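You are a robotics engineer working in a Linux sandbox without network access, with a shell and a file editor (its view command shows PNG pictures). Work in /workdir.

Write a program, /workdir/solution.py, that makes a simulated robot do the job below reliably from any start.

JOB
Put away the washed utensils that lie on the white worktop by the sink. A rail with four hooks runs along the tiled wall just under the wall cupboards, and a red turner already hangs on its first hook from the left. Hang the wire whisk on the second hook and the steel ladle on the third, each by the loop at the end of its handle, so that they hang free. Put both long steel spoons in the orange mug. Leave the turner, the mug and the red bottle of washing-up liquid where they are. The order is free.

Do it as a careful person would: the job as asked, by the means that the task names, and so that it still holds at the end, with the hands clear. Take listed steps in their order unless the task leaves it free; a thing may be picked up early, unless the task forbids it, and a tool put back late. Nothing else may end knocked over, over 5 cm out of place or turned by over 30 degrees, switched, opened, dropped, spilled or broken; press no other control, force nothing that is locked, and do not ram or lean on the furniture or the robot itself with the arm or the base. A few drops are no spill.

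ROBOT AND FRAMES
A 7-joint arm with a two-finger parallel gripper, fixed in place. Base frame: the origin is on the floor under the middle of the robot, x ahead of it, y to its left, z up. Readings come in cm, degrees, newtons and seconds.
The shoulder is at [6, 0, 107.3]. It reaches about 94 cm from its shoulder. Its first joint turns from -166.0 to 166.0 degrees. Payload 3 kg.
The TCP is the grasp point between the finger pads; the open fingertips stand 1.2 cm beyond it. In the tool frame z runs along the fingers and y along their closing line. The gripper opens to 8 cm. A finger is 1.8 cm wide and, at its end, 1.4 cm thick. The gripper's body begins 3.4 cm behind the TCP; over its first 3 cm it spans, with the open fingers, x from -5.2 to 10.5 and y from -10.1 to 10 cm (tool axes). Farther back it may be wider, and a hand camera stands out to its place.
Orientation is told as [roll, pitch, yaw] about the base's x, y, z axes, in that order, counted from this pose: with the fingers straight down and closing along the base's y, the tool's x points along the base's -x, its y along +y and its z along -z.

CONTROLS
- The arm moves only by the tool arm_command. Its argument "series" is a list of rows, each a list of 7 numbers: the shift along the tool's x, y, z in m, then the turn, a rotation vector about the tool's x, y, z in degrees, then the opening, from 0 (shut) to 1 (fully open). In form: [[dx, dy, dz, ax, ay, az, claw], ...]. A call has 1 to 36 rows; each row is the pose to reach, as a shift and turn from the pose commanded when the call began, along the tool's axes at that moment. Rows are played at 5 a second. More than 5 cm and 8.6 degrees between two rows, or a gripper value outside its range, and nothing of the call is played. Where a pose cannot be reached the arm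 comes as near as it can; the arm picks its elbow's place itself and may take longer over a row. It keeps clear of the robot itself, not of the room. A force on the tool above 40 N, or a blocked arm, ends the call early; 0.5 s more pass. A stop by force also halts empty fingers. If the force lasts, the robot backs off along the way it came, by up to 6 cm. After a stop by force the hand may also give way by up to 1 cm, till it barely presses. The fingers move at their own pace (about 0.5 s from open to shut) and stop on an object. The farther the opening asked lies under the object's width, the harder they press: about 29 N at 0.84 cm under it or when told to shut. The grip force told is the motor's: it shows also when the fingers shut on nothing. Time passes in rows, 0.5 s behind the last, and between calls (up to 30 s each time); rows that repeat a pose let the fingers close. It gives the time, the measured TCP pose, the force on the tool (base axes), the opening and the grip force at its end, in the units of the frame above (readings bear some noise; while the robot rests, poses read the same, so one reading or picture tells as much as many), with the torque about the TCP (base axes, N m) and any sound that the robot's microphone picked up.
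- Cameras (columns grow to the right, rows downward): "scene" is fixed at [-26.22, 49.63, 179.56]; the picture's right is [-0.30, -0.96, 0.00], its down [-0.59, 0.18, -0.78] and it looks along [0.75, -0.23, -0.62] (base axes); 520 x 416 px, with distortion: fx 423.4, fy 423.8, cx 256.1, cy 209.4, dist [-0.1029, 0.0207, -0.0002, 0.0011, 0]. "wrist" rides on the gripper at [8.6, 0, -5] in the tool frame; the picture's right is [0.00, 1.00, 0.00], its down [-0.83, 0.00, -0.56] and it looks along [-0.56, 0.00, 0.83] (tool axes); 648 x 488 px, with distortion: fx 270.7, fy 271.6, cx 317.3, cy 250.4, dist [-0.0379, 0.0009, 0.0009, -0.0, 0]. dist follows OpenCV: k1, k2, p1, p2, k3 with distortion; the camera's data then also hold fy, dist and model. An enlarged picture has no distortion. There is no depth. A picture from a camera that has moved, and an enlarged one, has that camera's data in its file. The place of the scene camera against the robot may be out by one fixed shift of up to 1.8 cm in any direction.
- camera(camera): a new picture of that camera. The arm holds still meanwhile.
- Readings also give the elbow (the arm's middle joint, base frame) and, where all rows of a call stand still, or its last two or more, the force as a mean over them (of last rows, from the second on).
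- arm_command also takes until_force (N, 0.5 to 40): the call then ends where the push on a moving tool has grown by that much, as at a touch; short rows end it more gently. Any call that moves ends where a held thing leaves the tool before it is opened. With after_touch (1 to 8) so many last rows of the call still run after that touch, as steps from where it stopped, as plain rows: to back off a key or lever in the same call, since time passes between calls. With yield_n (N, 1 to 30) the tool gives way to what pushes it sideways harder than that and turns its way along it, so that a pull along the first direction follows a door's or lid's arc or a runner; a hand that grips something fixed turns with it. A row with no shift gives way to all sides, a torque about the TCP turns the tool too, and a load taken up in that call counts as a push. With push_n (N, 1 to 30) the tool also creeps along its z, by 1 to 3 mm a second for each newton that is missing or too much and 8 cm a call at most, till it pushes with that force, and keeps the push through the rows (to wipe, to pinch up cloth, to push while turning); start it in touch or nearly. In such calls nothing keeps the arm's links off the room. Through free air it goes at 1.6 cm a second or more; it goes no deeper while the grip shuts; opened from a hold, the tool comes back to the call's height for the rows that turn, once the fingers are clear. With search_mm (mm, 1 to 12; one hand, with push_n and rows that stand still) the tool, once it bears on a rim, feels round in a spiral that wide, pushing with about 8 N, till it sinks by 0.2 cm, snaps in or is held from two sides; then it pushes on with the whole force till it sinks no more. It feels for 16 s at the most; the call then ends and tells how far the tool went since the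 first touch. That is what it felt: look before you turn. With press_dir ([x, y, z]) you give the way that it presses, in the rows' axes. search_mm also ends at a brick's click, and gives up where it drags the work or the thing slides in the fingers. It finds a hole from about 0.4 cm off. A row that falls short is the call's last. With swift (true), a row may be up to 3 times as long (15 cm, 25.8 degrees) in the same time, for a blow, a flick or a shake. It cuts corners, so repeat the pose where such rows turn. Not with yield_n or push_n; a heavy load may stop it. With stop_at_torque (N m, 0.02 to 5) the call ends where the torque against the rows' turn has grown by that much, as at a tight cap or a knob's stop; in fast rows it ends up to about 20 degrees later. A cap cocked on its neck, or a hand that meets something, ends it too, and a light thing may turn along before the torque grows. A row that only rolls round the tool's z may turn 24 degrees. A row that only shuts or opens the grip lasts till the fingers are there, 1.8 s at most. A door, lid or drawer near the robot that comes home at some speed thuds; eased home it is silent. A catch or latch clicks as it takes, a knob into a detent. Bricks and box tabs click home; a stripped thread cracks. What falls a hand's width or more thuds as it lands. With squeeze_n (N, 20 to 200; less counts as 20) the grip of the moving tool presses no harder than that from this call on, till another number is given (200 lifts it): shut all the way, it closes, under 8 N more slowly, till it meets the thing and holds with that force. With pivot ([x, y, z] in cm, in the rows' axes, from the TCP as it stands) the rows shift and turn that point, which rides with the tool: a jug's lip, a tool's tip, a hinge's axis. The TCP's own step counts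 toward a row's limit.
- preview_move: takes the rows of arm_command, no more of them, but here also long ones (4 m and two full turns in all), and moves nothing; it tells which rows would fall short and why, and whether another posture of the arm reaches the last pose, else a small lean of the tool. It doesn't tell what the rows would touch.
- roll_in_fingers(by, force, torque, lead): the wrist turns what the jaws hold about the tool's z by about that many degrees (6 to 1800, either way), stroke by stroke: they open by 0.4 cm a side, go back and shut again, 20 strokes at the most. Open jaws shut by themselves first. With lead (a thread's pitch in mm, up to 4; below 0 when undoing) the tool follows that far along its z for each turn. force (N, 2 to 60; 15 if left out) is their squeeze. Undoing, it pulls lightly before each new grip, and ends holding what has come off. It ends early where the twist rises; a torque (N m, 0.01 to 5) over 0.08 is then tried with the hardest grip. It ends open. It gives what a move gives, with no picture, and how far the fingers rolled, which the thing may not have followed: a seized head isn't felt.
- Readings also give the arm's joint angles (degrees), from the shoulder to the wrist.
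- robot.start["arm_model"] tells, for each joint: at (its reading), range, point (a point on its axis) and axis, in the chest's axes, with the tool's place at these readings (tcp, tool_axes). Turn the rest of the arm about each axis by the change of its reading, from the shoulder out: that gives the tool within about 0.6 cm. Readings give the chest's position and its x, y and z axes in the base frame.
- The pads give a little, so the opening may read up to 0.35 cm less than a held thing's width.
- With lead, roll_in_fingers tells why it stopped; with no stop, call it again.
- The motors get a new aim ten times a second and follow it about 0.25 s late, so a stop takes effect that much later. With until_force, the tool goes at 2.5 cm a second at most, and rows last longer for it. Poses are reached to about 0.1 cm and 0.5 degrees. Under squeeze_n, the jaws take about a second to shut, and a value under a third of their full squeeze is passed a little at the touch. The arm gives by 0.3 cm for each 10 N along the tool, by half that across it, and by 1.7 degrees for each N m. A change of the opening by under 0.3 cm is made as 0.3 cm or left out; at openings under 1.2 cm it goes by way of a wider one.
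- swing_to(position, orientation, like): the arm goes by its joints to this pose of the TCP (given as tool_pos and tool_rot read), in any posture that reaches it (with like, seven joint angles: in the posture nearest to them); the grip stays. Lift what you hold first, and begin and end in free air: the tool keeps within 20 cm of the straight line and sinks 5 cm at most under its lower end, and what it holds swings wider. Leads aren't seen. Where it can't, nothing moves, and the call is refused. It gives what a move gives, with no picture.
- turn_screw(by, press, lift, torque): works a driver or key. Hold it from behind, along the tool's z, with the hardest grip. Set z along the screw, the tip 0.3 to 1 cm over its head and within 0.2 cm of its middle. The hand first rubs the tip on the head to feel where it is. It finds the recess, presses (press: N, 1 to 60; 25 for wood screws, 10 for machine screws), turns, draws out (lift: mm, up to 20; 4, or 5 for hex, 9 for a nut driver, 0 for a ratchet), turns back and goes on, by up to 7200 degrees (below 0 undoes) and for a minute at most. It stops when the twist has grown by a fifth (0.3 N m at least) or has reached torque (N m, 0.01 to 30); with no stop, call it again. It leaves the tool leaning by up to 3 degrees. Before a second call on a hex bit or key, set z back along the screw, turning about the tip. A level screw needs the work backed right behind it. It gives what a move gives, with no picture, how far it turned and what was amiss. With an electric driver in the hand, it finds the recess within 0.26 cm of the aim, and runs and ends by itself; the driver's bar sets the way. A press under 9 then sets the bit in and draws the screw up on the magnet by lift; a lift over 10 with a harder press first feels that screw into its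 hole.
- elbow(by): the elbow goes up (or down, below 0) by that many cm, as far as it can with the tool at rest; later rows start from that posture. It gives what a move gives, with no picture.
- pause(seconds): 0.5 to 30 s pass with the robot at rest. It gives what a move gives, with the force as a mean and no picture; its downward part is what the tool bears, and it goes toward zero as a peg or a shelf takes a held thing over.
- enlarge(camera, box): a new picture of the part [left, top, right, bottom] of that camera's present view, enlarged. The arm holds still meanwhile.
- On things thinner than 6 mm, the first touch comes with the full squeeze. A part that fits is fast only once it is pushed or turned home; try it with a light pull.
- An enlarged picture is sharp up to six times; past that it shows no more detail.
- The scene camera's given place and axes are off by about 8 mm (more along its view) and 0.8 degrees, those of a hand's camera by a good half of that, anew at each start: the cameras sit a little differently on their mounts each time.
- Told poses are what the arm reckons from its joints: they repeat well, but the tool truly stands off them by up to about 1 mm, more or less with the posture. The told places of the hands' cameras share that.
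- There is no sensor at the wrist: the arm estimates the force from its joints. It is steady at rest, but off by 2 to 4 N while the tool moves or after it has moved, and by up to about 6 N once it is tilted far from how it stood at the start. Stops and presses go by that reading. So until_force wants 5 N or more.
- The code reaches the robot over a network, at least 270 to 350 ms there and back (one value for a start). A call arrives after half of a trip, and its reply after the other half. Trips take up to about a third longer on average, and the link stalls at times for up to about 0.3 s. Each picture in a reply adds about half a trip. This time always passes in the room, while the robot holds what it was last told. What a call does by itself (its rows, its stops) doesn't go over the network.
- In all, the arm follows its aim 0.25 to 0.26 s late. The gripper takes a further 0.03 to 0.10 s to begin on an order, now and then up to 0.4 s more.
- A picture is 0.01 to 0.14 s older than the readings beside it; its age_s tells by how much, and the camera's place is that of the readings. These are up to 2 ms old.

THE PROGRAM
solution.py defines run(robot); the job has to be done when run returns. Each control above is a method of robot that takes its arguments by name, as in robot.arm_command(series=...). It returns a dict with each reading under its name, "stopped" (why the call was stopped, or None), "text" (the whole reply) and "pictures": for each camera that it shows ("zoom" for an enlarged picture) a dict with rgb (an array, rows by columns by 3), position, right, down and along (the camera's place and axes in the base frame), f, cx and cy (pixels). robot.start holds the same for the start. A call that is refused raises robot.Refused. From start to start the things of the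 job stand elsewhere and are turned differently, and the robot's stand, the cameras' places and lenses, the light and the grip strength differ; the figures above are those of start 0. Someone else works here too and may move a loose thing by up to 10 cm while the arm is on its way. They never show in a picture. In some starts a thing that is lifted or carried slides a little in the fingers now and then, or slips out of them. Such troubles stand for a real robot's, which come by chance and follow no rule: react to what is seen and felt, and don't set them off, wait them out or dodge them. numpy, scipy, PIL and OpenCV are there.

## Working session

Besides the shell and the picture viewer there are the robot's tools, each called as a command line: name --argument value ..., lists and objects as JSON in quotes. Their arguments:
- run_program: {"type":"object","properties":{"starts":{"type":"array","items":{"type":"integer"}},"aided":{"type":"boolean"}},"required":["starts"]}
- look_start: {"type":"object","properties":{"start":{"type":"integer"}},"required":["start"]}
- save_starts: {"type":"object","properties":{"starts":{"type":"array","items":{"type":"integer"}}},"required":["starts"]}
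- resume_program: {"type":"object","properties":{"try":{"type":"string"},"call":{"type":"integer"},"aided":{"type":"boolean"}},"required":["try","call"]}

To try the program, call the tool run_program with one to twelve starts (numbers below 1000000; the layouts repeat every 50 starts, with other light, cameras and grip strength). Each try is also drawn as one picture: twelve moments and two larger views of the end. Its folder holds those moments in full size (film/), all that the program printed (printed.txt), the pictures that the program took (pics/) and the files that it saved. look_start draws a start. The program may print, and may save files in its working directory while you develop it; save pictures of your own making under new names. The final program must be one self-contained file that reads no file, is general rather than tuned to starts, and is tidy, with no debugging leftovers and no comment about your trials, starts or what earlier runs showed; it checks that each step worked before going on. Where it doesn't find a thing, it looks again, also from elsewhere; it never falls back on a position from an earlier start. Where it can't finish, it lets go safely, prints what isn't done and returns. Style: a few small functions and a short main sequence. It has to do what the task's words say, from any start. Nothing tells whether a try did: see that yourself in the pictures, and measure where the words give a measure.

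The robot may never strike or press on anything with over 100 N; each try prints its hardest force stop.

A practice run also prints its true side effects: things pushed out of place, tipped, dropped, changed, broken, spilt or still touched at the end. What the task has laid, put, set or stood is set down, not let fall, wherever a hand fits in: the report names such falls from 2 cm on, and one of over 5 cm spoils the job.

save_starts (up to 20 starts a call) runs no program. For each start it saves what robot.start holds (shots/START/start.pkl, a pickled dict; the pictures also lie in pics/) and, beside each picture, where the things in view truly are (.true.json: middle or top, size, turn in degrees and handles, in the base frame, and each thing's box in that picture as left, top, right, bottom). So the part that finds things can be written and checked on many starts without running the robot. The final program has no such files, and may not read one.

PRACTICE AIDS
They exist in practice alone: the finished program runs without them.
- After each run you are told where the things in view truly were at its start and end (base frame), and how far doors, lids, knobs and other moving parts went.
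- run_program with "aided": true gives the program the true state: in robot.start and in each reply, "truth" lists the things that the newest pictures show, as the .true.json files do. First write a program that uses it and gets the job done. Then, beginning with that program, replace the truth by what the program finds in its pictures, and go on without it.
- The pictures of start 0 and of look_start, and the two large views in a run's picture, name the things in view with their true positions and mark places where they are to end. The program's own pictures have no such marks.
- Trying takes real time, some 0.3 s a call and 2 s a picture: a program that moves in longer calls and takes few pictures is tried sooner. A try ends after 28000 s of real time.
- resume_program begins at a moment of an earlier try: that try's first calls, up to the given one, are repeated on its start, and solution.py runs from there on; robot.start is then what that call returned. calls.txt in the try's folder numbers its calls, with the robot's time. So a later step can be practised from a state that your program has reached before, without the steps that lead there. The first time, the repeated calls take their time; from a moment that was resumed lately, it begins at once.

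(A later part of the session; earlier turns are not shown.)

```bash
cd /workdir && wc -l src/*.py && cat src/a_geometry.py src/b_model.py src/c_arm.py
```

```text
   81 src/a_geometry.py
   99 src/b_model.py
  247 src/c_arm.py
  176 src/d_view.py
   38 src/e_kitchen.py
   73 src/f_things.py
   51 src/g_survey.py
  166 src/h_pick.py
  156 src/i_hang.py
  115 src/j_mug.py
   68 src/k_job.py
 1270 total
"""Hang the whisk and the ladle on their hooks and stand both long spoons in the mug.

Lengths are in cm, angles in degrees and poses are 4 x 4 matrices.  Once the kitchen has been found in the
pictures, all is reckoned in its frame: x towards the wall, y to the left along it, z up from the floor, with
the origin under the second hook.
"""
import collections
import contextlib
import copy
import itertools

import cv2
import numpy as np
from scipy import ndimage
from scipy.spatial.transform import Rotation

X, Y, Z = np.eye(3)
RANDOM = np.random.default_rng(0)


class Failed(Exception):
    """A step did not work."""


# ---------------------------------------------------------------- geometry

def unit(v):
    return np.asarray(v, float) / np.linalg.norm(v, axis=-1, keepdims=True)


def pose(position=(0, 0, 0), axes=np.eye(3)):
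    T = np.eye(4)
    T[:3, :3], T[:3, 3] = axes, position
    return T


def turn(axis, angle):
    return pose(axes=Rotation.from_rotvec(np.asarray(axis, float) * angle, degrees=True).as_matrix())


def nudge(six):
    """The pose made of a shift and a rotation vector."""
    return pose(six[:3]) @ turn(six[3:], 1)


def as_six(T):
    return np.r_[T[:3, 3], Rotation.from_matrix(T[:3, :3]).as_rotvec(degrees=True)]


def between(A, B):
    """Pose B as seen from pose A."""
    return np.linalg.solve(A, B)


def back(tool, distance):
    return tool @ pose(-distance * Z)


def heading(v):
    return np.degrees(np.arctan2(v[1], v[0]))


def carry(T, points):
    return np.asarray(points, float) @ T[:3, :3].T + T[:3, 3]


def carry_balls(T, balls):
    return np.c_[carry(T, balls[:, :3]), balls[:, 3]]


def ball_row(first, last, count):
    """Balls (x, y, z, radius) evenly spaced from one to another."""
    return np.linspace(first, last, count)


def glide(A, B, step, swivel):
    """Poses after A up to B, at most so many cm and degrees apart."""
    six = as_six(between(A, B))
    count = int(max(np.linalg.norm(six[:3]) / step, np.linalg.norm(six[3:]) / swivel)) + 1
    return [A @ nudge(six * (k + 1) / count) for k in range(count)]


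# ---------------------------------------------------------------- the arm and the kitchen as bodies

LINKS = [(0, 0, 0), (0, 0, -90), (0, 31.6, 90), (8.25, 0, 90), (-8.25, 38.4, -90), (0, 0, 90), (8.8, 0, 90)]
SENSE, ZERO = np.array([1, 1, 1, -1, 1, -1, 1]), np.array([0, 0, 0, 0, 0, 180, 180])
LOWEST, HIGHEST = np.array([-160, -95, -160, 33, -160, -29, -206]), np.array([160, 95, 160, 166, 160, 157, 116])
SHOULDER, WRIST_TO_TCP = np.array([6, 0, 107.3]), 20.7
FINGERS_DOWN = np.diag([-1.0, 1, -1])
ARM_BALLS = {2: [(0, 0, -18, 6.2), (0, 0, -10, 6.2), (4, 2, -4, 6.2), (8.25, 5, 0, 6)],
             3: [(0, 0, 5, 6), (-4, 4, 1, 6.2), (-8.25, 10, 0, 6.2)],
             4: [(0, 0, -22, 6), (0, 4, -18, 5), (0, 8, -13, 3.8), (0, 9, -8, 3.8), (0, 8.3, 0, 5.2), (0, 4, 0, 5.4)],
             5: [(0, 0, 0.8, 5.2), (8.8, 4.3, 0, 5.3), (8.8, -1.5, 0, 4.8)]}
HAND_BALLS = np.vstack([ball_row((0, -8.3, z, 2.1), (0, 8.3, z, 2.1), 9) for z in (-5.2, -8.2)]
                       + [[(0, 0, -13.5, 5), (0, 7.5, -12, 2.8), (0, -7.5, -12, 2.8), (-3.8, 0, -6.4, 2.9),
                           (5.5, 0, -8, 1.4), (9.4, 0, -6.2, 2.4)]])
STAND_BALLS = np.vstack([ball_row((4, 0, 80, 11), (6, 0, 107, 10), 4), ball_row((-16, 17, 76, 4), (-16, 17, 150, 4), 14),
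                         ball_row((-13, 10, 155, 9), (-13, 26, 155, 9), 3)])

WORKTOP = 91.0
FRONT, RIGHT_END, WALL = -56.5, -92.0, 5.5
SINK = (-47.0, 3.0, -6.5, 46.5)
FURNITURE = np.array([                                 # boxes: lowest corner, highest corner
    [(FRONT, -300, 0), (99, 300, WORKTOP)],
    [(FRONT - 4, -300, 0), (99, 300, 86)],             # handles of the floor units
    [(WALL, -300, 0), (99, 300, 300)],
    [(-27.8, -300, 151.5), (99, 300, 300)],            # wall cupboards
    [(-32.5, -300, 155), (99, 300, 300)],              # their handles
    [(1.2, -30, 146), (99, 20, 150)],                  # rail
    [(-22.5, 18, 110), (3, 23, 128.5)],                # tap
    [(-5, 10, 91), (3, 26, 112)],
    [(-22, 32, 91), (99, 300, 128)],                   # second tap and soap
    [(-60, 50, 91), (99, 300, 135)],                   # things beyond the sink
    [(-1.5, 8.3, 119), (2, 11.7, 144)],                # turner
    [(-2, 6, 110), (2, 14, 120)],
    [(-6, -42, 91), (2, -34, 113)],                    # bottle
    [(-25.2, -67.3, 91), (99, -44.7, 115)],            # waste dryer
    [(-27, -60, 110), (-24, -52, 115)],
    [(-25, -91, 91), (99, -69.5, 132.5)],              # water purifier
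    [(-38, -91, 116), (99, -69.5, 132.5)],
    [(-37.5, -88.5, 91), (99, -71.5, 93.3)],           # its tray
    [(-60, -300, 0), (99, -93, 104)],                  # things on the next table
    [(-30, -300, 0), (99, -91, 150)]])


def link_poses(base, joints):
    """For n postures, the poses of the seven links and of the tool: n x 8 x 4 x 4."""
    angles = np.radians(np.atleast_2d(joints) * SENSE + ZERO)
    T, poses = base @ pose(SHOULDER), []
    for (length, offset, twist), c, s in zip(LINKS, np.cos(angles.T), np.sin(angles.T)):
        ct, st = np.cos(np.radians(twist)), np.sin(np.radians(twist))
        step = np.tile([[0, 0, 0, length], [0, 0, -st, -st * offset], [0, 0, ct, ct * offset], [0, 0, 0, 1]], (len(c), 1, 1))
        step[:, :3, :2] = np.array([[c, -s], [s * ct, c * ct], [s * st, c * st]]).transpose(2, 0, 1)
        T = T @ step
        poses.append(T)
    return np.stack(poses + [T @ pose(WRIST_TO_TCP * Z)], 1)


def solve_joints(base, goal, seeds, rounds=40):
    """The postures near the seeds that bring the tool to the goal, and which of them do."""
    joints = np.array(np.atleast_2d(seeds), float)
    for _ in range(rounds):
        links = link_poses(base, joints)
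        tool = links[:, 7]
        miss = np.c_[(goal[:3, 3] - tool[:, :3, 3]) / 30,
                     Rotation.from_matrix(goal[:3, :3] @ tool[:, :3, :3].transpose(0, 2, 1)).as_rotvec()]
        there = np.abs(miss).max(1) < 0.002
        if there.all():
            break
        axes = links[:, :7, :3, 2] * SENSE[:, None]
        J = np.concatenate([np.cross(axes, tool[:, None, :3, 3] - links[:, :7, :3, 3]) / 30, axes], 2)
        J[((joints <= LOWEST) | (joints >= HIGHEST)) & (RANDOM.random(joints.shape) < 0.7)] = 0
        step = (J @ np.linalg.solve(J.transpose(0, 2, 1) @ J + 0.001 * np.eye(6), miss[..., None]))[..., 0]
        step *= 0.5 / np.maximum(np.abs(step).max(1, keepdims=True), 0.5)
        joints = np.clip(joints + np.degrees(step), LOWEST, HIGHEST)
    return joints, there


def placed(poses, balls):
    """Balls that ride on each of n poses: n x balls x 4."""
    balls = np.asarray(balls, float)
    centres = balls[:, :3] @ poses[:, :3, :3].transpose(0, 2, 1) + poses[:, None, :3, 3]
    return np.concatenate([centres, np.broadcast_to(balls[:, 3:], centres.shape[:2] + (1,))], 2)


def gap_to_boxes(balls, boxes):
    outside = np.maximum(boxes[:, 0] - balls[..., None, :3], balls[..., None, :3] - boxes[:, 1])
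    distance = np.linalg.norm(np.maximum(outside, 0), axis=-1) + np.minimum(outside.max(-1), 0)
    return (distance - balls[..., 3:]).min((-1, -2), initial=99)


def gap_to_balls(balls, others):
    distance = np.linalg.norm(balls[..., :, None, :3] - others[..., None, :, :3], axis=-1)
    return (distance - balls[..., :, None, 3] - others[..., None, :, 3]).min((-1, -2), initial=99)


def finger_balls(opening):
    return np.array([(x, side * (opening / 2 + y), z, r) for side in (-1, 1)
                     for x, y, z, r in ((0.3, 0.7, 0.5, 0.7), (-0.3, 0.7, 0.5, 0.7), (0, 0.7, -0.5, 0.9), (0, 1.7, -2.2, 1.2))])


# ---------------------------------------------------------------- moving

NO_BALLS = np.zeros((0, 4))
MOST_ELBOW_LEAN = 0.55                                 # the sine of it; farther out the robot picks postures of its own
OVER_THINGS = WORKTOP + 9                              # between places the hand keeps above all that lies about


def connect(ends, free):
    """A chain of postures between two, by two random trees that grow together."""
    trees = [[[end]] for end in ends]
    for attempt in range(1500):
        sample = ends[0] + RANDOM.random() * (ends[1] - ends[0]) + RANDOM.normal(0, min(8 + attempt / 3, 60), 7)
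        sample, reached = np.clip(sample, LOWEST, HIGHEST), []
        for tree in trees:
            branch = min(tree, key=lambda way: np.linalg.norm(way[-1] - sample))
            nearer = branch[-1] + 20 * unit(sample - branch[-1] + 1e-9)
            if free(branch[-1], sample):
                tree.append(branch + [sample])
                reached.append(tree[-1])
            elif free(branch[-1], nearer):
                tree.append(branch + [nearer])
        if len(reached) == 2:
            return reached[0] + reached[1][-2::-1]
    raise Failed("no free way for the arm")


def shortened(way, free):
    """The chain of postures, with its corners left out or pulled in as far as there is room."""
    for _ in range(30 * len(way)):
        k = RANDOM.integers(1, len(way) - 1)
        corner = way[k] + RANDOM.random(7) ** 2 * ((way[k - 1] + way[k + 1]) / 2 - way[k])
        if len(way) > 3 and free(way[k - 1], way[k + 1]):
            del way[k]
        elif free(way[k - 1], corner, way[k + 1]):
            way[k] = corner
    return way


class Arm:
    """The robot, with what is known of the room round it."""

    def __init__(self, robot):
        self.robot = robot
        self.base = np.eye(4)                          # the robot's place in the kitchen
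        self.mount = np.eye(4)                         # the hand camera's true place, seen from its told one
        self.clutter = {}                              # balls round each loose thing, by name
        self.holding, self.held = None, np.eye(4)      # the name of the held thing and its pose in the tool's frame
        self.load = NO_BALLS                           # balls round it, in the same frame
        self.refused = []                              # postures that the robot would not go to
        self.reading = robot.start
        self.told = self.measured()                    # the pose last commanded, in the robot's frame
        self.opening = min(8.0, self.width)

    def measured(self):
        axes = Rotation.from_euler("xyz", self.reading["tool_rot"], degrees=True).as_matrix() @ FINGERS_DOWN
        return pose(self.reading["tool_pos"], axes)

    tool = property(lambda self: self.base @ self.measured())
    aim = property(lambda self: self.base @ self.told)
    joints = property(lambda self: np.array(self.reading["joint angles"], float))
    width = property(lambda self: self.reading["gripper_width"])

    @contextlib.contextmanager
    def allowing(self, name):
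        """For a while, let the hand come to the named thing."""
        balls = self.clutter.pop(name)
        try:
            yield
        finally:
            self.clutter[name] = balls

    def tool_for(self, place):
        """The tool's pose that puts the held thing in this one."""
        return place @ np.linalg.inv(self.held)

    def gap(self, balls, boxes=FURNITURE):
        """For n sets of balls, the room that each leaves."""
        around = np.vstack([carry_balls(self.base, STAND_BALLS[4:]), *self.clutter.values()])
        return np.minimum(gap_to_boxes(balls, boxes), gap_to_balls(balls, around))

    def hand_room(self, tools, opening=None):
        """For n poses of the tool, the room round the hand and its load.  Only the fingers may touch the worktop."""
        fingers = np.vstack([finger_balls(self.opening if opening is None else opening), self.load])
        return np.minimum(self.gap(placed(tools, HAND_BALLS)), self.gap(placed(tools, fingers), FURNITURE[2:]) + 0.3)

    def room(self, joints, opening=None, above=0):
        """For n postures, the room round the arm, its hand and its load; the last two also keep above a height."""
        links = link_poses(self.base, joints)
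        limbs = {k: placed(links[:, k], balls) for k, balls in ARM_BALLS.items()}
        hand, load = placed(links[:, 7], np.vstack([HAND_BALLS, finger_balls(self.opening)])), placed(links[:, 7], self.load)
        trunk = np.concatenate([limbs[2], placed(np.tile(self.base, (len(links), 1, 1)), STAND_BALLS[:4])], 1)
        return np.min([self.hand_room(links[:, 7], opening), self.gap(np.concatenate([*limbs.values()], 1)) - 1,
                       gap_to_balls(np.concatenate([limbs[5], hand], 1), trunk) - 1,
                       gap_to_balls(load, np.concatenate([trunk, limbs[3], limbs[4]], 1)),
                       np.concatenate([hand, load], 1).dot([0, 0, 1, -1]).min(1) - above,
                       60 * (MOST_ELBOW_LEAN - np.abs(links[:, 3, 2, 2])),
                       *[np.abs(joints - posture).max(1) / 4 - 2 for posture in self.refused]], 0)

    def ranked(self, tools, costs, opening=None):
        """The numbers of those poses that are free and within reach, the cheapest and most comfortable first."""
        tools = np.array(tools)
        wrist = tools[:, :3, 3] - WRIST_TO_TCP * tools[:, :3, 2] - carry(self.base, SHOULDER)
        reach = np.hypot((wrist * tools[:, :3, 2]).sum(1), np.linalg.norm(np.cross(wrist, tools[:, :3, 2]), axis=1) - LINKS[6][0])
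        room = self.hand_room(tools, opening)
        costs = costs + 2 * np.exp(-np.maximum(room, 0)) + np.exp((np.abs(reach - 47) - 23) / 2)
        return [k for k in np.argsort(costs) if room[k] > 0.4 and 22 < reach[k] < 70.8]

    def plan(self, ways, opening=None):
        """Of the ways, which come best first, an early one that the arm follows with ease: its number and first posture."""
        options = []
        for number, way in enumerate(ways):
            if options and len(options) > 4 * (min(options)[0] - 1):
                break
            poses = [T for A, B in zip(way, way[1:]) for T in glide(A, B, 3, 10)]
            if self.hand_room(np.array([way[0], *poses]), opening).min() > 0.3:
                starts = self.postures(way[0])
                paths = self.follow(starts[self.room(starts, opening) > 0.3][:12], poses)
                rooms = np.array([self.room(path, opening).min() for path in paths])
                costs = [self.strain(path).max() + np.abs(path[0] - self.joints).mean() / 100 for path in paths] + np.exp(-rooms)
                if (rooms > 0.3).any():
                    best = np.argmin(costs + 99 * (rooms <= 0.3))
                    options.append((costs[best] + len(options) / 10, number, paths[best][0]))
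        if not options:
            raise Failed("the arm can't get there")
        note("planned", len(options), *min(options))
        return min(options)[1:]

    def postures(self, goal, count=60):
        """Postures that put the tool at the goal, the handiest first."""
        seeds = RANDOM.uniform(LOWEST, HIGHEST, (count, 7))
        reach = carry(np.linalg.inv(self.base), goal[:3, 3]) - SHOULDER
        seeds[:, :3] = RANDOM.normal((np.degrees(np.arctan2(reach[1], reach[0])), 10, 0), (35, 30, 45), (count, 3))
        seeds[0] = self.joints
        joints, there = solve_joints(self.base, goal, np.clip(seeds, LOWEST, HIGHEST))
        joints = joints[there]
        return joints[np.argsort(self.strain(joints) + np.abs(joints - self.joints).mean(1) / 100)]

    def strain(self, joints):
        """How near postures are to the joints' limits, to a straight wrist and to a dropped elbow."""
        slack = np.minimum(joints - LOWEST, HIGHEST - joints)
        elbow = link_poses(self.base, joints)[:, 3, 2, 3]
        return np.exp(-slack / 8).sum(1) + np.exp(-(joints[:, 5] / 12) ** 2) / 2 + (140 - elbow) / 25

    def follow(self, starts, poses):
        """The postures that the arm passes through along the poses, from each of the starts from which it can."""
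        paths = starts[:, None]
        for goal in poses:
            joints, there = solve_joints(self.base, goal, paths[:, -1], 12)
            paths = np.hstack([paths, joints[:, None]])[there & (np.abs(joints - paths[:, -1]).max(1) < 30)]
        return paths

    def route(self, goal):
        """Postures on a free way from the present one to the goal."""
        ends = np.array([self.joints, goal])
        at_ends = self.room(ends, above=OVER_THINGS)

        def free(*corners):
            line = np.vstack([np.linspace(a, b, int(np.abs(b - a).max() / 2) + 2) for a, b in zip(corners, corners[1:])])
            from_ends = np.abs(line[:, None] - ends).max(2)
            return (self.room(line, above=OVER_THINGS) > np.minimum(3, (at_ends - 0.3 + from_ends / 12).min(1))).all()

        return ends if free(*ends) else shortened(connect(ends, free), free)

    def swing(self, start, goal):
        """Go straight in the joints, in steps that are the shorter the less room there is; tells whether the arm did."""
        line = np.linspace(start, goal, 9)
        tools = link_poses(np.eye(4), line)[:, 7]
        places = tools[:, :3, 3]
        bulge = np.linalg.norm(places - np.linspace(places[0], places[-1], 9), axis=1).max()
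        if np.abs(goal - start).max() > max(22, 4 * self.room(line).min()) or bulge > 6 or places[:, 2].min() < places[[0, -1], 2].min() - 2:
            return self.swing(start, line[4]) and self.swing(line[4], goal)
        with contextlib.suppress(self.robot.Refused):
            angles = Rotation.from_matrix(tools[-1, :3, :3] @ FINGERS_DOWN).as_euler("xyz", degrees=True)
            self.reading = self.robot.swing_to(position=places[-1].tolist(), orientation=angles.tolist(), like=goal.tolist())
            self.arrived(tools[-1])
            if np.abs(self.joints - goal)[3:].max() < 8:
                return True
        note("refused", start, goal, self.joints)
        self.refused.append(goal)
        return False

    def arrived(self, told, may_stop=False):
        off = as_six(between(told, self.measured()))
        short = np.linalg.norm(off[:3]) > 0.8 or np.linalg.norm(off[3:]) > 4
        self.told = self.measured() if self.reading["stopped"] or short else told
        if (self.reading["stopped"] or short) and not may_stop:
            raise Failed(f"the arm stopped: {self.reading['stopped'] or 'short of its aim'}")

    def travel(self, goal):
        for _ in range(4):
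            way = self.route(goal)
            if all(self.swing(start, end) for start, end in zip(way, way[1:])):
                return
        raise Failed("the arm refuses to go there")

    def move(self, *poses, step=4.0, swivel=8.0, openings=(), **options):
        """Take the tool through the poses in straight lines, then the fingers through the openings."""
        rows = [(T, self.opening) for A, B in zip((self.aim, *poses), poses) for T in glide(A, B, step, swivel)]
        rows += [(poses[-1] if poses else self.aim, opening) for opening in openings]
        self.opening = rows[-1][1]
        for k in range(0, len(rows), 36):
            series = [[*(as_six(between(self.aim, T)) / (100, 100, 100, 1, 1, 1)), opening / 8] for T, opening in rows[k:k + 36]]
            self.reading = self.robot.arm_command(series=np.array(series).tolist(), **options)
            self.arrived(between(self.base, rows[k:k + 36][-1][0]), "until_force" in options)
            if self.reading["stopped"]:
                break

    def release(self, openings, distance):
        """Open the fingers step by step, draw the hand straight back and open it fully."""
        self.move(openings=openings)
        self.holding, self.load = None, NO_BALLS
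        self.move(back(self.aim, distance), step=1.5, openings=[8, 8])

    def look(self, points=None, margin=1.0):
        """A picture from the hand camera, enlarged round the points if any are given."""
        if points is None:
            return View(self, self.robot.camera(camera="wrist")["pictures"]["wrist"])
        start = self.robot.start["pictures"]["wrist"]
        size = np.array(start["rgb"].shape[1::-1])
        seen = carry(np.linalg.inv(self.tool @ self.lens), np.atleast_2d(points))
        pixels = start["f"] * seen[:, :2] / seen[:, 2:] + (start["cx"], start["cy"])
        half = np.ptp(pixels, axis=0) / 2 + margin * start["f"] / seen[:, 2].min()
        half = size * np.clip((half / size).max(), 1 / 12, 0.499)
        middle = np.clip((pixels.max(0) + pixels.min(0)) / 2, half, size - half)
        box = np.r_[middle - half, middle + half].round().astype(int).tolist()
        return View(self, self.robot.enlarge(camera="wrist", box=box)["pictures"]["zoom"])

    @property
    def lens(self):
        """The hand camera's pose in the tool's frame."""
        start = self.robot.start
        axes = Rotation.from_euler("xyz", start["tool_rot"], degrees=True).as_matrix() @ FINGERS_DOWN
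        return between(pose(start["tool_pos"], axes), camera_pose(start["pictures"]["wrist"])) @ self.mount

    def face(self, target, eyes, rolls=range(0, 360, 30)):
        """Go where the hand camera looks at the target from the first of the eyes that it can get to."""
        for eye in eyes:
            along = unit(np.subtract(target, eye))
            right = unit(np.cross(along, Z + 0.01 * X))
            upright = pose(eye, np.c_[right, np.cross(along, right), along])
            joints = np.vstack([self.postures(upright @ turn(Z, roll) @ turn(X, -12) @ np.linalg.inv(self.lens), 8) for roll in rolls])
            joints = joints[self.room(joints, above=OVER_THINGS) > 2]
            if len(joints):
                return self.travel(joints[np.argmin(self.strain(joints) + np.abs(joints - self.joints).mean(1) / 25)])
        raise Failed("no free place to look from")
```

```bash
cd /workdir && cat src/d_view.py src/e_kitchen.py src/f_things.py src/g_survey.py
```

```text
# ---------------------------------------------------------------- seeing

def camera_pose(picture):
    axes = np.column_stack([picture[k] for k in ("right", "down", "along")])
    return pose(picture["position"], Rotation.from_matrix(axes).as_matrix())


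class View:
    """A picture from the hand camera, without distortion and with the hand itself masked out."""

    def __init__(self, arm, picture):
        self.arm, self.told, self.tool, self.cache = arm, camera_pose(picture), arm.measured(), {}
        self.riding = False
        self.focal = np.array([picture["f"], picture.get("fy", picture["f"])])
        self.centre = np.array([picture["cx"], picture["cy"]])
        self.rgb = np.ascontiguousarray(picture["rgb"])
        if "dist" in picture:
            K = np.r_[np.c_[np.diag(self.focal), self.centre], [Z]]
            self.rgb = cv2.undistort(self.rgb, K, np.array(picture["dist"], float))
        self.shade = np.log(self.rgb.mean(2, dtype=np.float32) + 12)
        self.mask = np.ones(self.shade.shape, np.uint8)
        self.hide(carry_balls(arm.tool, np.vstack([finger_balls(arm.width), ball_row((0, -9, -5, 2), (0, 9, -5, 2), 19)])))

    @property
    def pose(self):
        return (np.linalg.inv(self.tool) if self.riding else self.arm.base) @ self.told @ self.arm.mount

    def in_hand(self):
        """The same view in the tool's frame, for what the hand holds."""
        twin = copy.copy(self)
        twin.riding = True
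        return twin

    def in_colour(self):
        """The same view with orange for dark."""
        twin, logs = copy.copy(self), np.log(self.rgb.astype(np.float32) + 12)
        twin.shade, twin.cache = (logs[..., 2] - logs[..., 0]) / 2, {}
        return twin

    def hide(self, balls):
        """Leave out what these balls cover."""
        self.mask, self.cache = self.mask.copy(), {}
        for pixel, depth, radius in zip(*self.project(balls[:, :3]), balls[:, 3]):
            if depth > 1:
                cv2.circle(self.mask, tuple(pixel.astype(int)), int((radius + 0.5) * self.focal[0] / depth), 0, -1)

    def project(self, points):
        """Pixels and depths of points."""
        seen = carry(np.linalg.inv(self.pose), points)
        return self.focal * seen[..., :2] / np.maximum(seen[..., 2:], 0.01) + self.centre, seen[..., 2]

    def sample(self, image, points):
        """What an image that goes with this view holds at a 2-D array of points; 0 out of view."""
        pixels = np.clip(self.project(points)[0], -9, 9999).astype(np.float32)
        return cv2.remap(image, pixels, None, cv2.INTER_LINEAR)

    def shows(self, points):
        """The share of the points that are in view."""
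        return self.sample(self.mask, np.reshape(points, (1, -1, 3))).mean()

    def slopes(self, blur):
        """The gradient of the brightness less its soft part, which shadows make, measured against the contrast nearby."""
        if blur not in self.cache:
            sharp = self.shade - ndimage.gaussian_filter(self.shade, 2.5 * blur)
            slope = np.dstack([ndimage.gaussian_filter(sharp, blur, order) for order in ((0, 1), (1, 0))]) * blur * 1.5
            nearby = np.sqrt(ndimage.gaussian_filter((slope ** 2).sum(2), 3 * blur))
            self.cache[blur] = slope * (self.mask / (nearby + 0.012))[..., None]
        return self.cache[blur]

    def flat_slopes(self, grid):
        """The direction of the brightness's gradient on a level grid."""
        slope = np.dstack([ndimage.gaussian_filter(self.sample(self.shade, grid), 0.8, order) for order in ((1, 0), (0, 1))])
        return slope * cv2.erode(self.sample(self.mask, grid), np.ones((5, 5)))[..., None] / (np.linalg.norm(slope, axis=2, keepdims=True) + 0.025)

    def edge_fit(self, outline, poses, blur, flipped, slack):
        """How well each point of an outline lies on an edge, give or take so many blurs, for each of n poses: n x points.

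        A row of an outline is a point on a rod's axis, the rod's direction, and its radius, whose sign picks the
        side.  The thing should be darker than its ground; the reverse counts by the factor 'flipped'."""
        seen = (np.linalg.inv(self.pose) @ poses).astype(np.float32)
        axes, outline = seen[:, :3, :3].transpose(0, 2, 1), outline.astype(np.float32)
        points = outline[:, :3] @ axes + seen[:, None, :3, 3]
        across = np.cross(outline[:, 3:6] @ axes, points)
        across /= np.linalg.norm(across, axis=2, keepdims=True) + 1e-6
        points += across * outline[:, 6:]
        pixels = self.focal * points[..., :2] / np.maximum(points[..., 2:], 0.01) + self.centre
        outward = across[..., :2] * np.sign(outline[:, 6:]) / (np.linalg.norm(across[..., :2], axis=2, keepdims=True) + 1e-6)
        pixels, best = np.clip(pixels, -999, 9999).astype(np.float32), -9
        for k in np.linspace(-slack, slack, 2 * int(np.ceil(slack / 2)) + 1).tolist():
            slope = cv2.remap(self.slopes(blur), pixels + k * blur * outward, None, cv2.INTER_LINEAR)
            rise = slope[..., 0] * outward[..., 0] + slope[..., 1] * outward[..., 1]
            skew = np.abs(slope[..., 0] * outward[..., 1] - slope[..., 1] * outward[..., 0])
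            best = np.maximum(best, (np.maximum(rise, -flipped * rise) - skew) * (1 - (k / (slack + 2)) ** 2))
        return best


def edge(*corners, spacing=0.4):
    """The outline of an edge through the corners, with the darker side on its right as seen from above."""
    return rod(*[(*corner, 1e-4) for corner in corners], spacing=spacing, sides=(1,))


def rod(*corners, spacing=0.4, sides=(1, -1)):
    """The outline of a round rod through the corners (x, y, z, radius)."""
    corners = np.array(corners, float)
    run = np.r_[0, np.cumsum(np.linalg.norm(np.diff(corners[:, :3], axis=0), axis=1))]
    knots = np.linspace(0, run[-1], int(run[-1] / spacing) + 2)
    line = np.column_stack([np.interp(knots, run, column) for column in corners.T])
    middle, direction = (line[1:] + line[:-1]) / 2, unit(np.diff(line[:, :3], axis=0))
    return np.vstack([np.c_[middle[:, :3], direction, side * middle[:, 3]] for side in sides])


def moved(T, outline):
    return np.c_[carry(T, outline[:, :3]), outline[:, 3:6] @ T[:3, :3].T, outline[:, 6]]


def arc(radius_x, radius_y, first=360, last=0, count=17):
    angles = np.radians(np.linspace(first, last, count))
    return np.c_[radius_x * np.cos(angles), radius_y * np.sin(angles), np.zeros(count)]


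def match(views, outline, poses, blur, flipped=0.5, slack=0):
    return np.mean([view.edge_fit(outline, poses, blur, flipped, slack).mean(1) for view in views], 0)


def nudges(sixes):
    poses = np.tile(np.eye(4), (len(sixes), 1, 1))
    poses[:, :3, 3], poses[:, :3, :3] = sixes[:, :3], Rotation.from_rotvec(sixes[:, 3:], degrees=True).as_matrix()
    return poses


def fit(views, outline, start, spread, blur=1.1, flipped=0.5, tries=4):
    """The pose near the start, spread by so much along and about its own axes, at which an outline matches best."""
    spread, found = np.asarray(spread, float), []
    pixels = [views[0].project(carry(start @ T, outline[::5, :3]))[0] for T in nudges(RANDOM.normal(0, spread, (20, 6)))]
    widest = np.clip(2 * np.median(np.linalg.norm(np.std(pixels, 0), axis=1)) / blur, 2, 16)
    for attempt in range(tries):
        mean, scatter = RANDOM.normal(0, 0.5 * (attempt > 0), 6), np.eye(6)
        for slack in [*np.geomspace(widest, 2, int(np.log2(widest)))[attempt % 2:], 0]:
            for _ in range(6):
                draws = np.vstack([mean, RANDOM.multivariate_normal(mean, scatter, 120)])
                scores = match(views, outline, start @ nudges(draws * spread), blur, flipped, slack) - 0.002 * (draws ** 2).sum(1)
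                best = draws[np.argsort(-scores)[:15]]
                scatter = 0.15 * scatter + (best - mean).T @ (best - mean) / len(best)
                mean = best.mean(0)
            scatter = 4 * scatter + 0.002 * np.eye(6)
        found.append((start @ nudge(best[0] * spread), scores.max()))
    return max(found, key=lambda one: one[1])


def flat_grid(corners, height, cell):
    xs, ys = (np.arange(low, high, cell) for low, high in zip(*corners))
    return np.stack(np.meshgrid(xs, ys, [height], indexing="ij"), -1)[:, :, 0]


def search(slopes, grid, outline, yaws, count):
    """The likeliest poses of a flat outline, given the slopes of the brightness on a level grid."""
    cell = grid[1, 0, 0] - grid[0, 0, 0]
    reach = int(np.linalg.norm(outline[:, :2], axis=1).max() / cell + np.abs(outline[:, 6]).max() / cell) + 2
    best, best_yaw = np.zeros(grid.shape[:2]), np.zeros(grid.shape[:2])
    for yaw in yaws:
        turned = moved(turn(Z, yaw), outline)
        outward = np.cross(Z, turned[:, 3:6])
        cells = ((turned[:, :3] + outward * outline[:, 6:]) / cell).round().astype(int) + reach
        stencil = np.zeros((2 * reach + 1, 2 * reach + 1, 3), np.float32)
        stencil[cells[:, 0], cells[:, 1]] = outward * np.sign(outline[:, 6:])
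        scores = sum(cv2.filter2D(slopes[..., k], -1, stencil[..., k], borderType=cv2.BORDER_CONSTANT) for k in (0, 1))
        scores /= np.count_nonzero(stencil.any(2))
        best_yaw[scores > best] = yaw
        best = np.maximum(best, scores)
    found = []
    for _ in range(count):
        j, i = cv2.minMaxLoc(best)[3]
        found.append(pose(grid[i, j]) @ turn(Z, best_yaw[i, j]))
        cv2.circle(best, (j, i), 8, 0, -1)
    return found


# ---------------------------------------------------------------- the camera's seat and the kitchen's place

PAD = np.array([(0.865, 4.15, 0.92), (0.865, 4.92, 0.92), (0.865, 4.94, -0.6), (0.865, 4.83, -0.6), (-0.865, 4.83, -0.6), (-0.865, 4, -0.6)])
PADS_OUTLINE = np.vstack([edge(*PAD, spacing=0.06), edge(*PAD[::-1] * (1, -1, 1), spacing=0.06)])
KITCHEN_OUTLINE = np.vstack([
    edge((FRONT, 60, WORKTOP), (FRONT, RIGHT_END, WORKTOP), (-26, RIGHT_END, WORKTOP), spacing=2),
    edge(*[(SINK[i], SINK[j], WORKTOP + 0.1) for i, j in ((1, 2), (0, 2), (0, 3), (1, 3))], spacing=1.5),
    edge((-24.5, -67, WORKTOP), (-24.5, -45, WORKTOP), spacing=1.5),
    edge((-37.3, -86, WORKTOP), (-37.3, -74, WORKTOP), spacing=1.5)])


def calibrate(arm, views):
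    """Find how the hand camera truly sits, from where it sees the pads of the open fingers."""
    views = [view.in_hand() for view in views]
    for view in views:
        view.mask, view.cache = np.ones_like(view.mask), {}
    along = pose(axes=arm.lens[:3, :3])
    pads, _ = fit(views, moved(np.linalg.inv(along), PADS_OUTLINE), along, (0.35, 0.35, 0.5, 0, 0, 0.6), flipped=0)
    arm.mount = arm.mount @ between(arm.lens, along @ between(pads, arm.lens))


def find_kitchen(views):
    """The kitchen's pose in the robot's frame, by the edges of the worktop and of the sink, and how well they match."""
    grid = flat_grid(((-20, -130), (130, 130)), WORKTOP, 1)
    slopes = sum(view.flat_slopes(grid) for view in views)
    middle = pose((-45, -20, WORKTOP))
    guesses = search(slopes, grid, moved(np.linalg.inv(middle), KITCHEN_OUTLINE), np.arange(-60, 150, 1.5), 6)
    return max((refine_kitchen(views, guess @ np.linalg.inv(middle)) for guess in guesses), key=lambda found: found[1])


def refine_kitchen(views, guess):
    middle = pose((-45, -20, 0))
    outline = KITCHEN_OUTLINE - np.r_[middle[:3, 3], np.zeros(4)]
    found, score = fit(views, outline, guess @ middle, (0.8, 0.8, 0, 0, 0, 0.8), flipped=0, tries=1)
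    return found @ np.linalg.inv(middle), score



# ---------------------------------------------------------------- the things

class Kind:
    """A kind of thing.  Its origin is at the end of its handle, and its x axis points out of that end."""

    def __init__(self, outline, balls, height, pitch, end=None, width=0.0):
        self.outline, self.balls = np.vstack(outline), np.vstack(balls)
        self.height, self.lying = WORKTOP + height, turn(Y, pitch)
        self.end, self.width = end and np.vstack(end), width     # the outline of what shows in the hand; the width where it is gripped
        self.opening = width + 1.8


def strip(*corners, spacing=0.4):
    """The outline of a flat strip, given the corners of its left edge with x growing."""
    return np.vstack([edge(*corners, spacing=spacing), edge(*np.array(corners[::-1]) * (1, -1, 1), spacing=spacing)])


WHISK = Kind([rod((-11.3, 0, 0, 1.03), (-1, 0, 0, 1.03)), edge((-0.8, 0.9, 0), (-0.8, -0.9, 0), spacing=0.15),
              rod((-26.3, 0, 0, 2.35), (-24, 0, 0, 2.75), (-22, 0, 0, 2.55), (-20, 0, 0, 2.1), (-16, 0, 0, 1.15), (-12, 0, 0, 0.6), spacing=0.6)],
             [ball_row((-3, 0, 0, 1.1), (-16, 0, 0, 1.1), 8), ball_row((-19, 0, 0, 2), (-25, 0, 0, 3.2), 4)], 0.98, 4.1,
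             [rod((-5, 0, 0, 1.04), (-1.1, 0, 0, 1.04), spacing=0.1),
              strip((-1.1, 1.04, 0), (-0.97, 1.02, 0), (-0.85, 0.92, 0), (-0.6, 0.5, 0), (-0.54, 0.2, 0), spacing=0.04)], 2.08)
WHISK_LOOP = np.vstack([rod((-0.6, 0, -0.43, 0.1), *np.c_[carry(turn(X, 90), arc(0.5, 0.5, -90, 90, 9)), np.full(9, 0.1)], (-0.6, 0, 0.43, 0.1), spacing=0.06),
                        rod((-6, 0, 0, 1.04), (-1.1, 0, 0, 1.04), spacing=0.12)])
LADLE_STRIP = [(-15, 0.565, 0.87), (-13, 0.6, 0.87), (-11, 0.645, 0.87), (-9, 0.695, 0.87), (-8.3, 0.72, 0.87)]
LADLE = Kind([strip((-22, 0.5, 1.1), (-17.4, 0.53, 0.9), *LADLE_STRIP, (-5, 0.83, 0.87), (-2.4, 0.96, 0.87), (0.3, 1.02, 0.87)),
              edge((0.9, 0.9, 0.4), (0.9, -0.9, 0.4), spacing=0.15), rod((-27.8, 0, 5.1, 3.7), (-25.5, 0, 5.45, 4.1), spacing=0.2)],
             [ball_row((-3, 0, 0.9, 1), (-24, 0, 1.2, 1), 12), carry_balls(pose((-27, 0, 5.3)) @ turn(Y, 82), np.c_[arc(2.3, 2.3, count=7), np.full(7, 2.3)])], 1.6, -5.3,
             [strip(*LADLE_STRIP, spacing=0.1)], 1.17)
SPOON = Kind([strip((-15.8, 0.29, 0), (0, 0.46, 0), spacing=0.5), moved(pose((-18.35, 0, 0)), edge(*arc(2.58, 1.98, 345, 15), spacing=0.3)),
              edge((0, 0.46, 0), (0, -0.46, 0), spacing=0.15)],
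             [ball_row((-0.4, 0, 0, 0.5), (-15.4, 0, 0, 0.5), 16), np.c_[arc(1.8, 1.2, count=9) - (18.35, 0, 0), np.full(9, 0.8)]], 0.3, 1.2,
             [strip((-3, 0.43, 0), (0, 0.46, 0), spacing=0.06), edge((0, 0.46, 0), (0, -0.46, 0), spacing=0.03)], 0.82)
MUG_HANDLE = np.array([(4.2, 0, -1.5, 0.55), (6.4, 0, -1.5, 0.55), (7.3, 0, -2.6, 0.55), (7.2, 0, -5, 0.55), (6, 0, -6.6, 0.55), (4.2, 0, -7, 0.55)])
MUG = Kind([rod(*np.c_[arc(3.88, 3.88, count=49), np.full(49, 0.18)], spacing=0.2), rod((0, 0, -8, 3.9), (0, 0, -0.5, 4)), rod(*MUG_HANDLE, spacing=0.25)],
           [np.c_[arc(3.3, 3.3, count=13) - (0, 0, z), np.full(13, 1)] for z in (0.8, 2.8, 4.8, 6.8)] + [MUG_HANDLE + (0, 0, 0, 0.4)], 9.3, 0)
SINK_BOX = [(SINK[0], SINK[2], 0), (SINK[1], SINK[3], 99)]
WORK_AREA = ((FRONT - 12, RIGHT_END - 6), (WALL - 1, 0))


def on_worktop(points, margin):
    balls = np.c_[points, np.full(len(points), margin)]
    return points[:, 0].min() > FRONT + margin and points[:, 1].min() > RIGHT_END + margin and gap_to_boxes(balls, np.array([SINK_BOX])) > 0


def settle(views, kind, guess, spread=1.0, tries=4):
    """The pose near the guess in which a thing lies on the worktop, and how well it matches there."""
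    middle = pose(kind.outline[:, :3].mean(0) * (1, 1, 0))
    level = pose((*guess[:2, 3], kind.height)) @ turn(Z, heading(guess[:3, 0]))
    found, score = fit(views, moved(between(middle, kind.lying), kind.outline), level @ middle, np.array([0.8, 0.4, 0, 0, 0, 2.5]) * spread, tries=tries)
    return found @ between(middle, kind.lying), score


def likeness(views, kind, place):
    """How well a thing in this pose agrees with the views; the weakest quarter of its outline counts most."""
    outline = kind.outline
    shown = sum(view.sample(view.mask, carry(place, outline[None, :, :3]))[0].astype(float) for view in views)
    scores = sum(view.edge_fit(outline, place[None], 1.1, 0.5, 1)[0] for view in views) / np.maximum(shown, 1)
    left = outline[:, 1] + outline[:, 3] * outline[:, 6] > 0
    quarters = 2 * left + (outline[:, 0] > np.median(outline[:, 0]))
    return (scores.mean() + min(scores[quarters == k].mean() for k in range(4))) / 2


def spot(views, kind):
    """The pose in which a thing of this kind most likely lies on the worktop, and how well it matches."""
    grid = flat_grid(WORK_AREA, kind.height + np.median(carry(kind.lying, kind.outline[:, :3])[:, 2]), 0.35)
    bare = gap_to_boxes(np.dstack([grid, np.ones(grid.shape[:2])])[:, :, None], np.r_[FURNITURE[2:], [SINK_BOX]]) > 0
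    bare &= (np.abs(grid[..., 0] - FRONT) > 1) & (grid[..., 1] > RIGHT_END + 1)
    found = [settle([view], kind, guess, 0.6, 1)[0] for view in views
             for guess in search(view.flat_slopes(grid) * bare[..., None], grid, kind.outline, range(0, 360, 3), 3)]
    return max(((place, likeness(views, kind, place)) for place in found), key=lambda one: one[1])


# ---------------------------------------------------------------- taking stock

KINDS = {"mug": MUG, "ladle": LADLE, "first spoon": SPOON, "second spoon": SPOON, "whisk": WHISK}
SURVEYS = [[(-22, -16, -12, 3), (-38, -24, -12, 3), (-38, -48, -12, 3), (-44, -68, -8, 3)],       # spots, and how far aside to look from
           [(-16, -12, -20, -8), (-18, -32, -16, 8), (-42, -18, 0, -8), (-42, -42, 0, 10), (-42, -62, -14, 12)]]


def get_bearings(arm):
    """Find the kitchen, turning the hand on the spot until the worktop is in view."""
    views, found = [], []
    for swivel in (0, -70, -70, 210):
        if swivel:
            arm.move(arm.aim @ turn(Z, swivel / 2), arm.aim @ turn(Z, swivel))
        views.append(arm.look())
        calibrate(arm, views)
        found.append(find_kitchen(views[-1:]))
        if found[-1][1] > 0.55:
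            break
    kitchen, score = max(found, key=lambda one: one[1])
    if score < 0.4:
        raise Failed("the worktop is not in view")
    arm.base = np.linalg.inv(kitchen)


def look_down(arm, spot, height, aside=0 * X):
    """Go where the camera looks down at a spot on the worktop, from as nearly above it as the arm can."""
    spot = np.r_[spot[:2], WORKTOP]
    home = unit(np.r_[(carry(arm.base, SHOULDER) - spot)[:2], 0])
    arm.face(spot, [spot + aside + back * home + (height - back / 4) * Z for back in range(0, 40, 5)])


def survey(arm, names, stations):
    """Look over the whole worktop, and give the poses of those of the named things that are seen to lie there."""
    views = []
    for station in stations:
        look_down(arm, station, 42, (*station[2:], 0))
        views.append(arm.look())
    calibrate(arm, views)
    arm.base = np.linalg.inv(refine_kitchen(views, np.eye(4))[0]) @ arm.base
    places = {}
    for name in names:
        kind = KINDS[name]
        place, score = spot([view.in_colour() for view in views] if kind is MUG else views, kind)
        note("spot", name, score, place[:2, 3], heading(place[:3, 0]))
        if score > 0.4:
            places[name], arm.clutter[name] = place, carry_balls(place, kind.balls)
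            for view in views:
                view.hide(arm.clutter[name])
    return places
```

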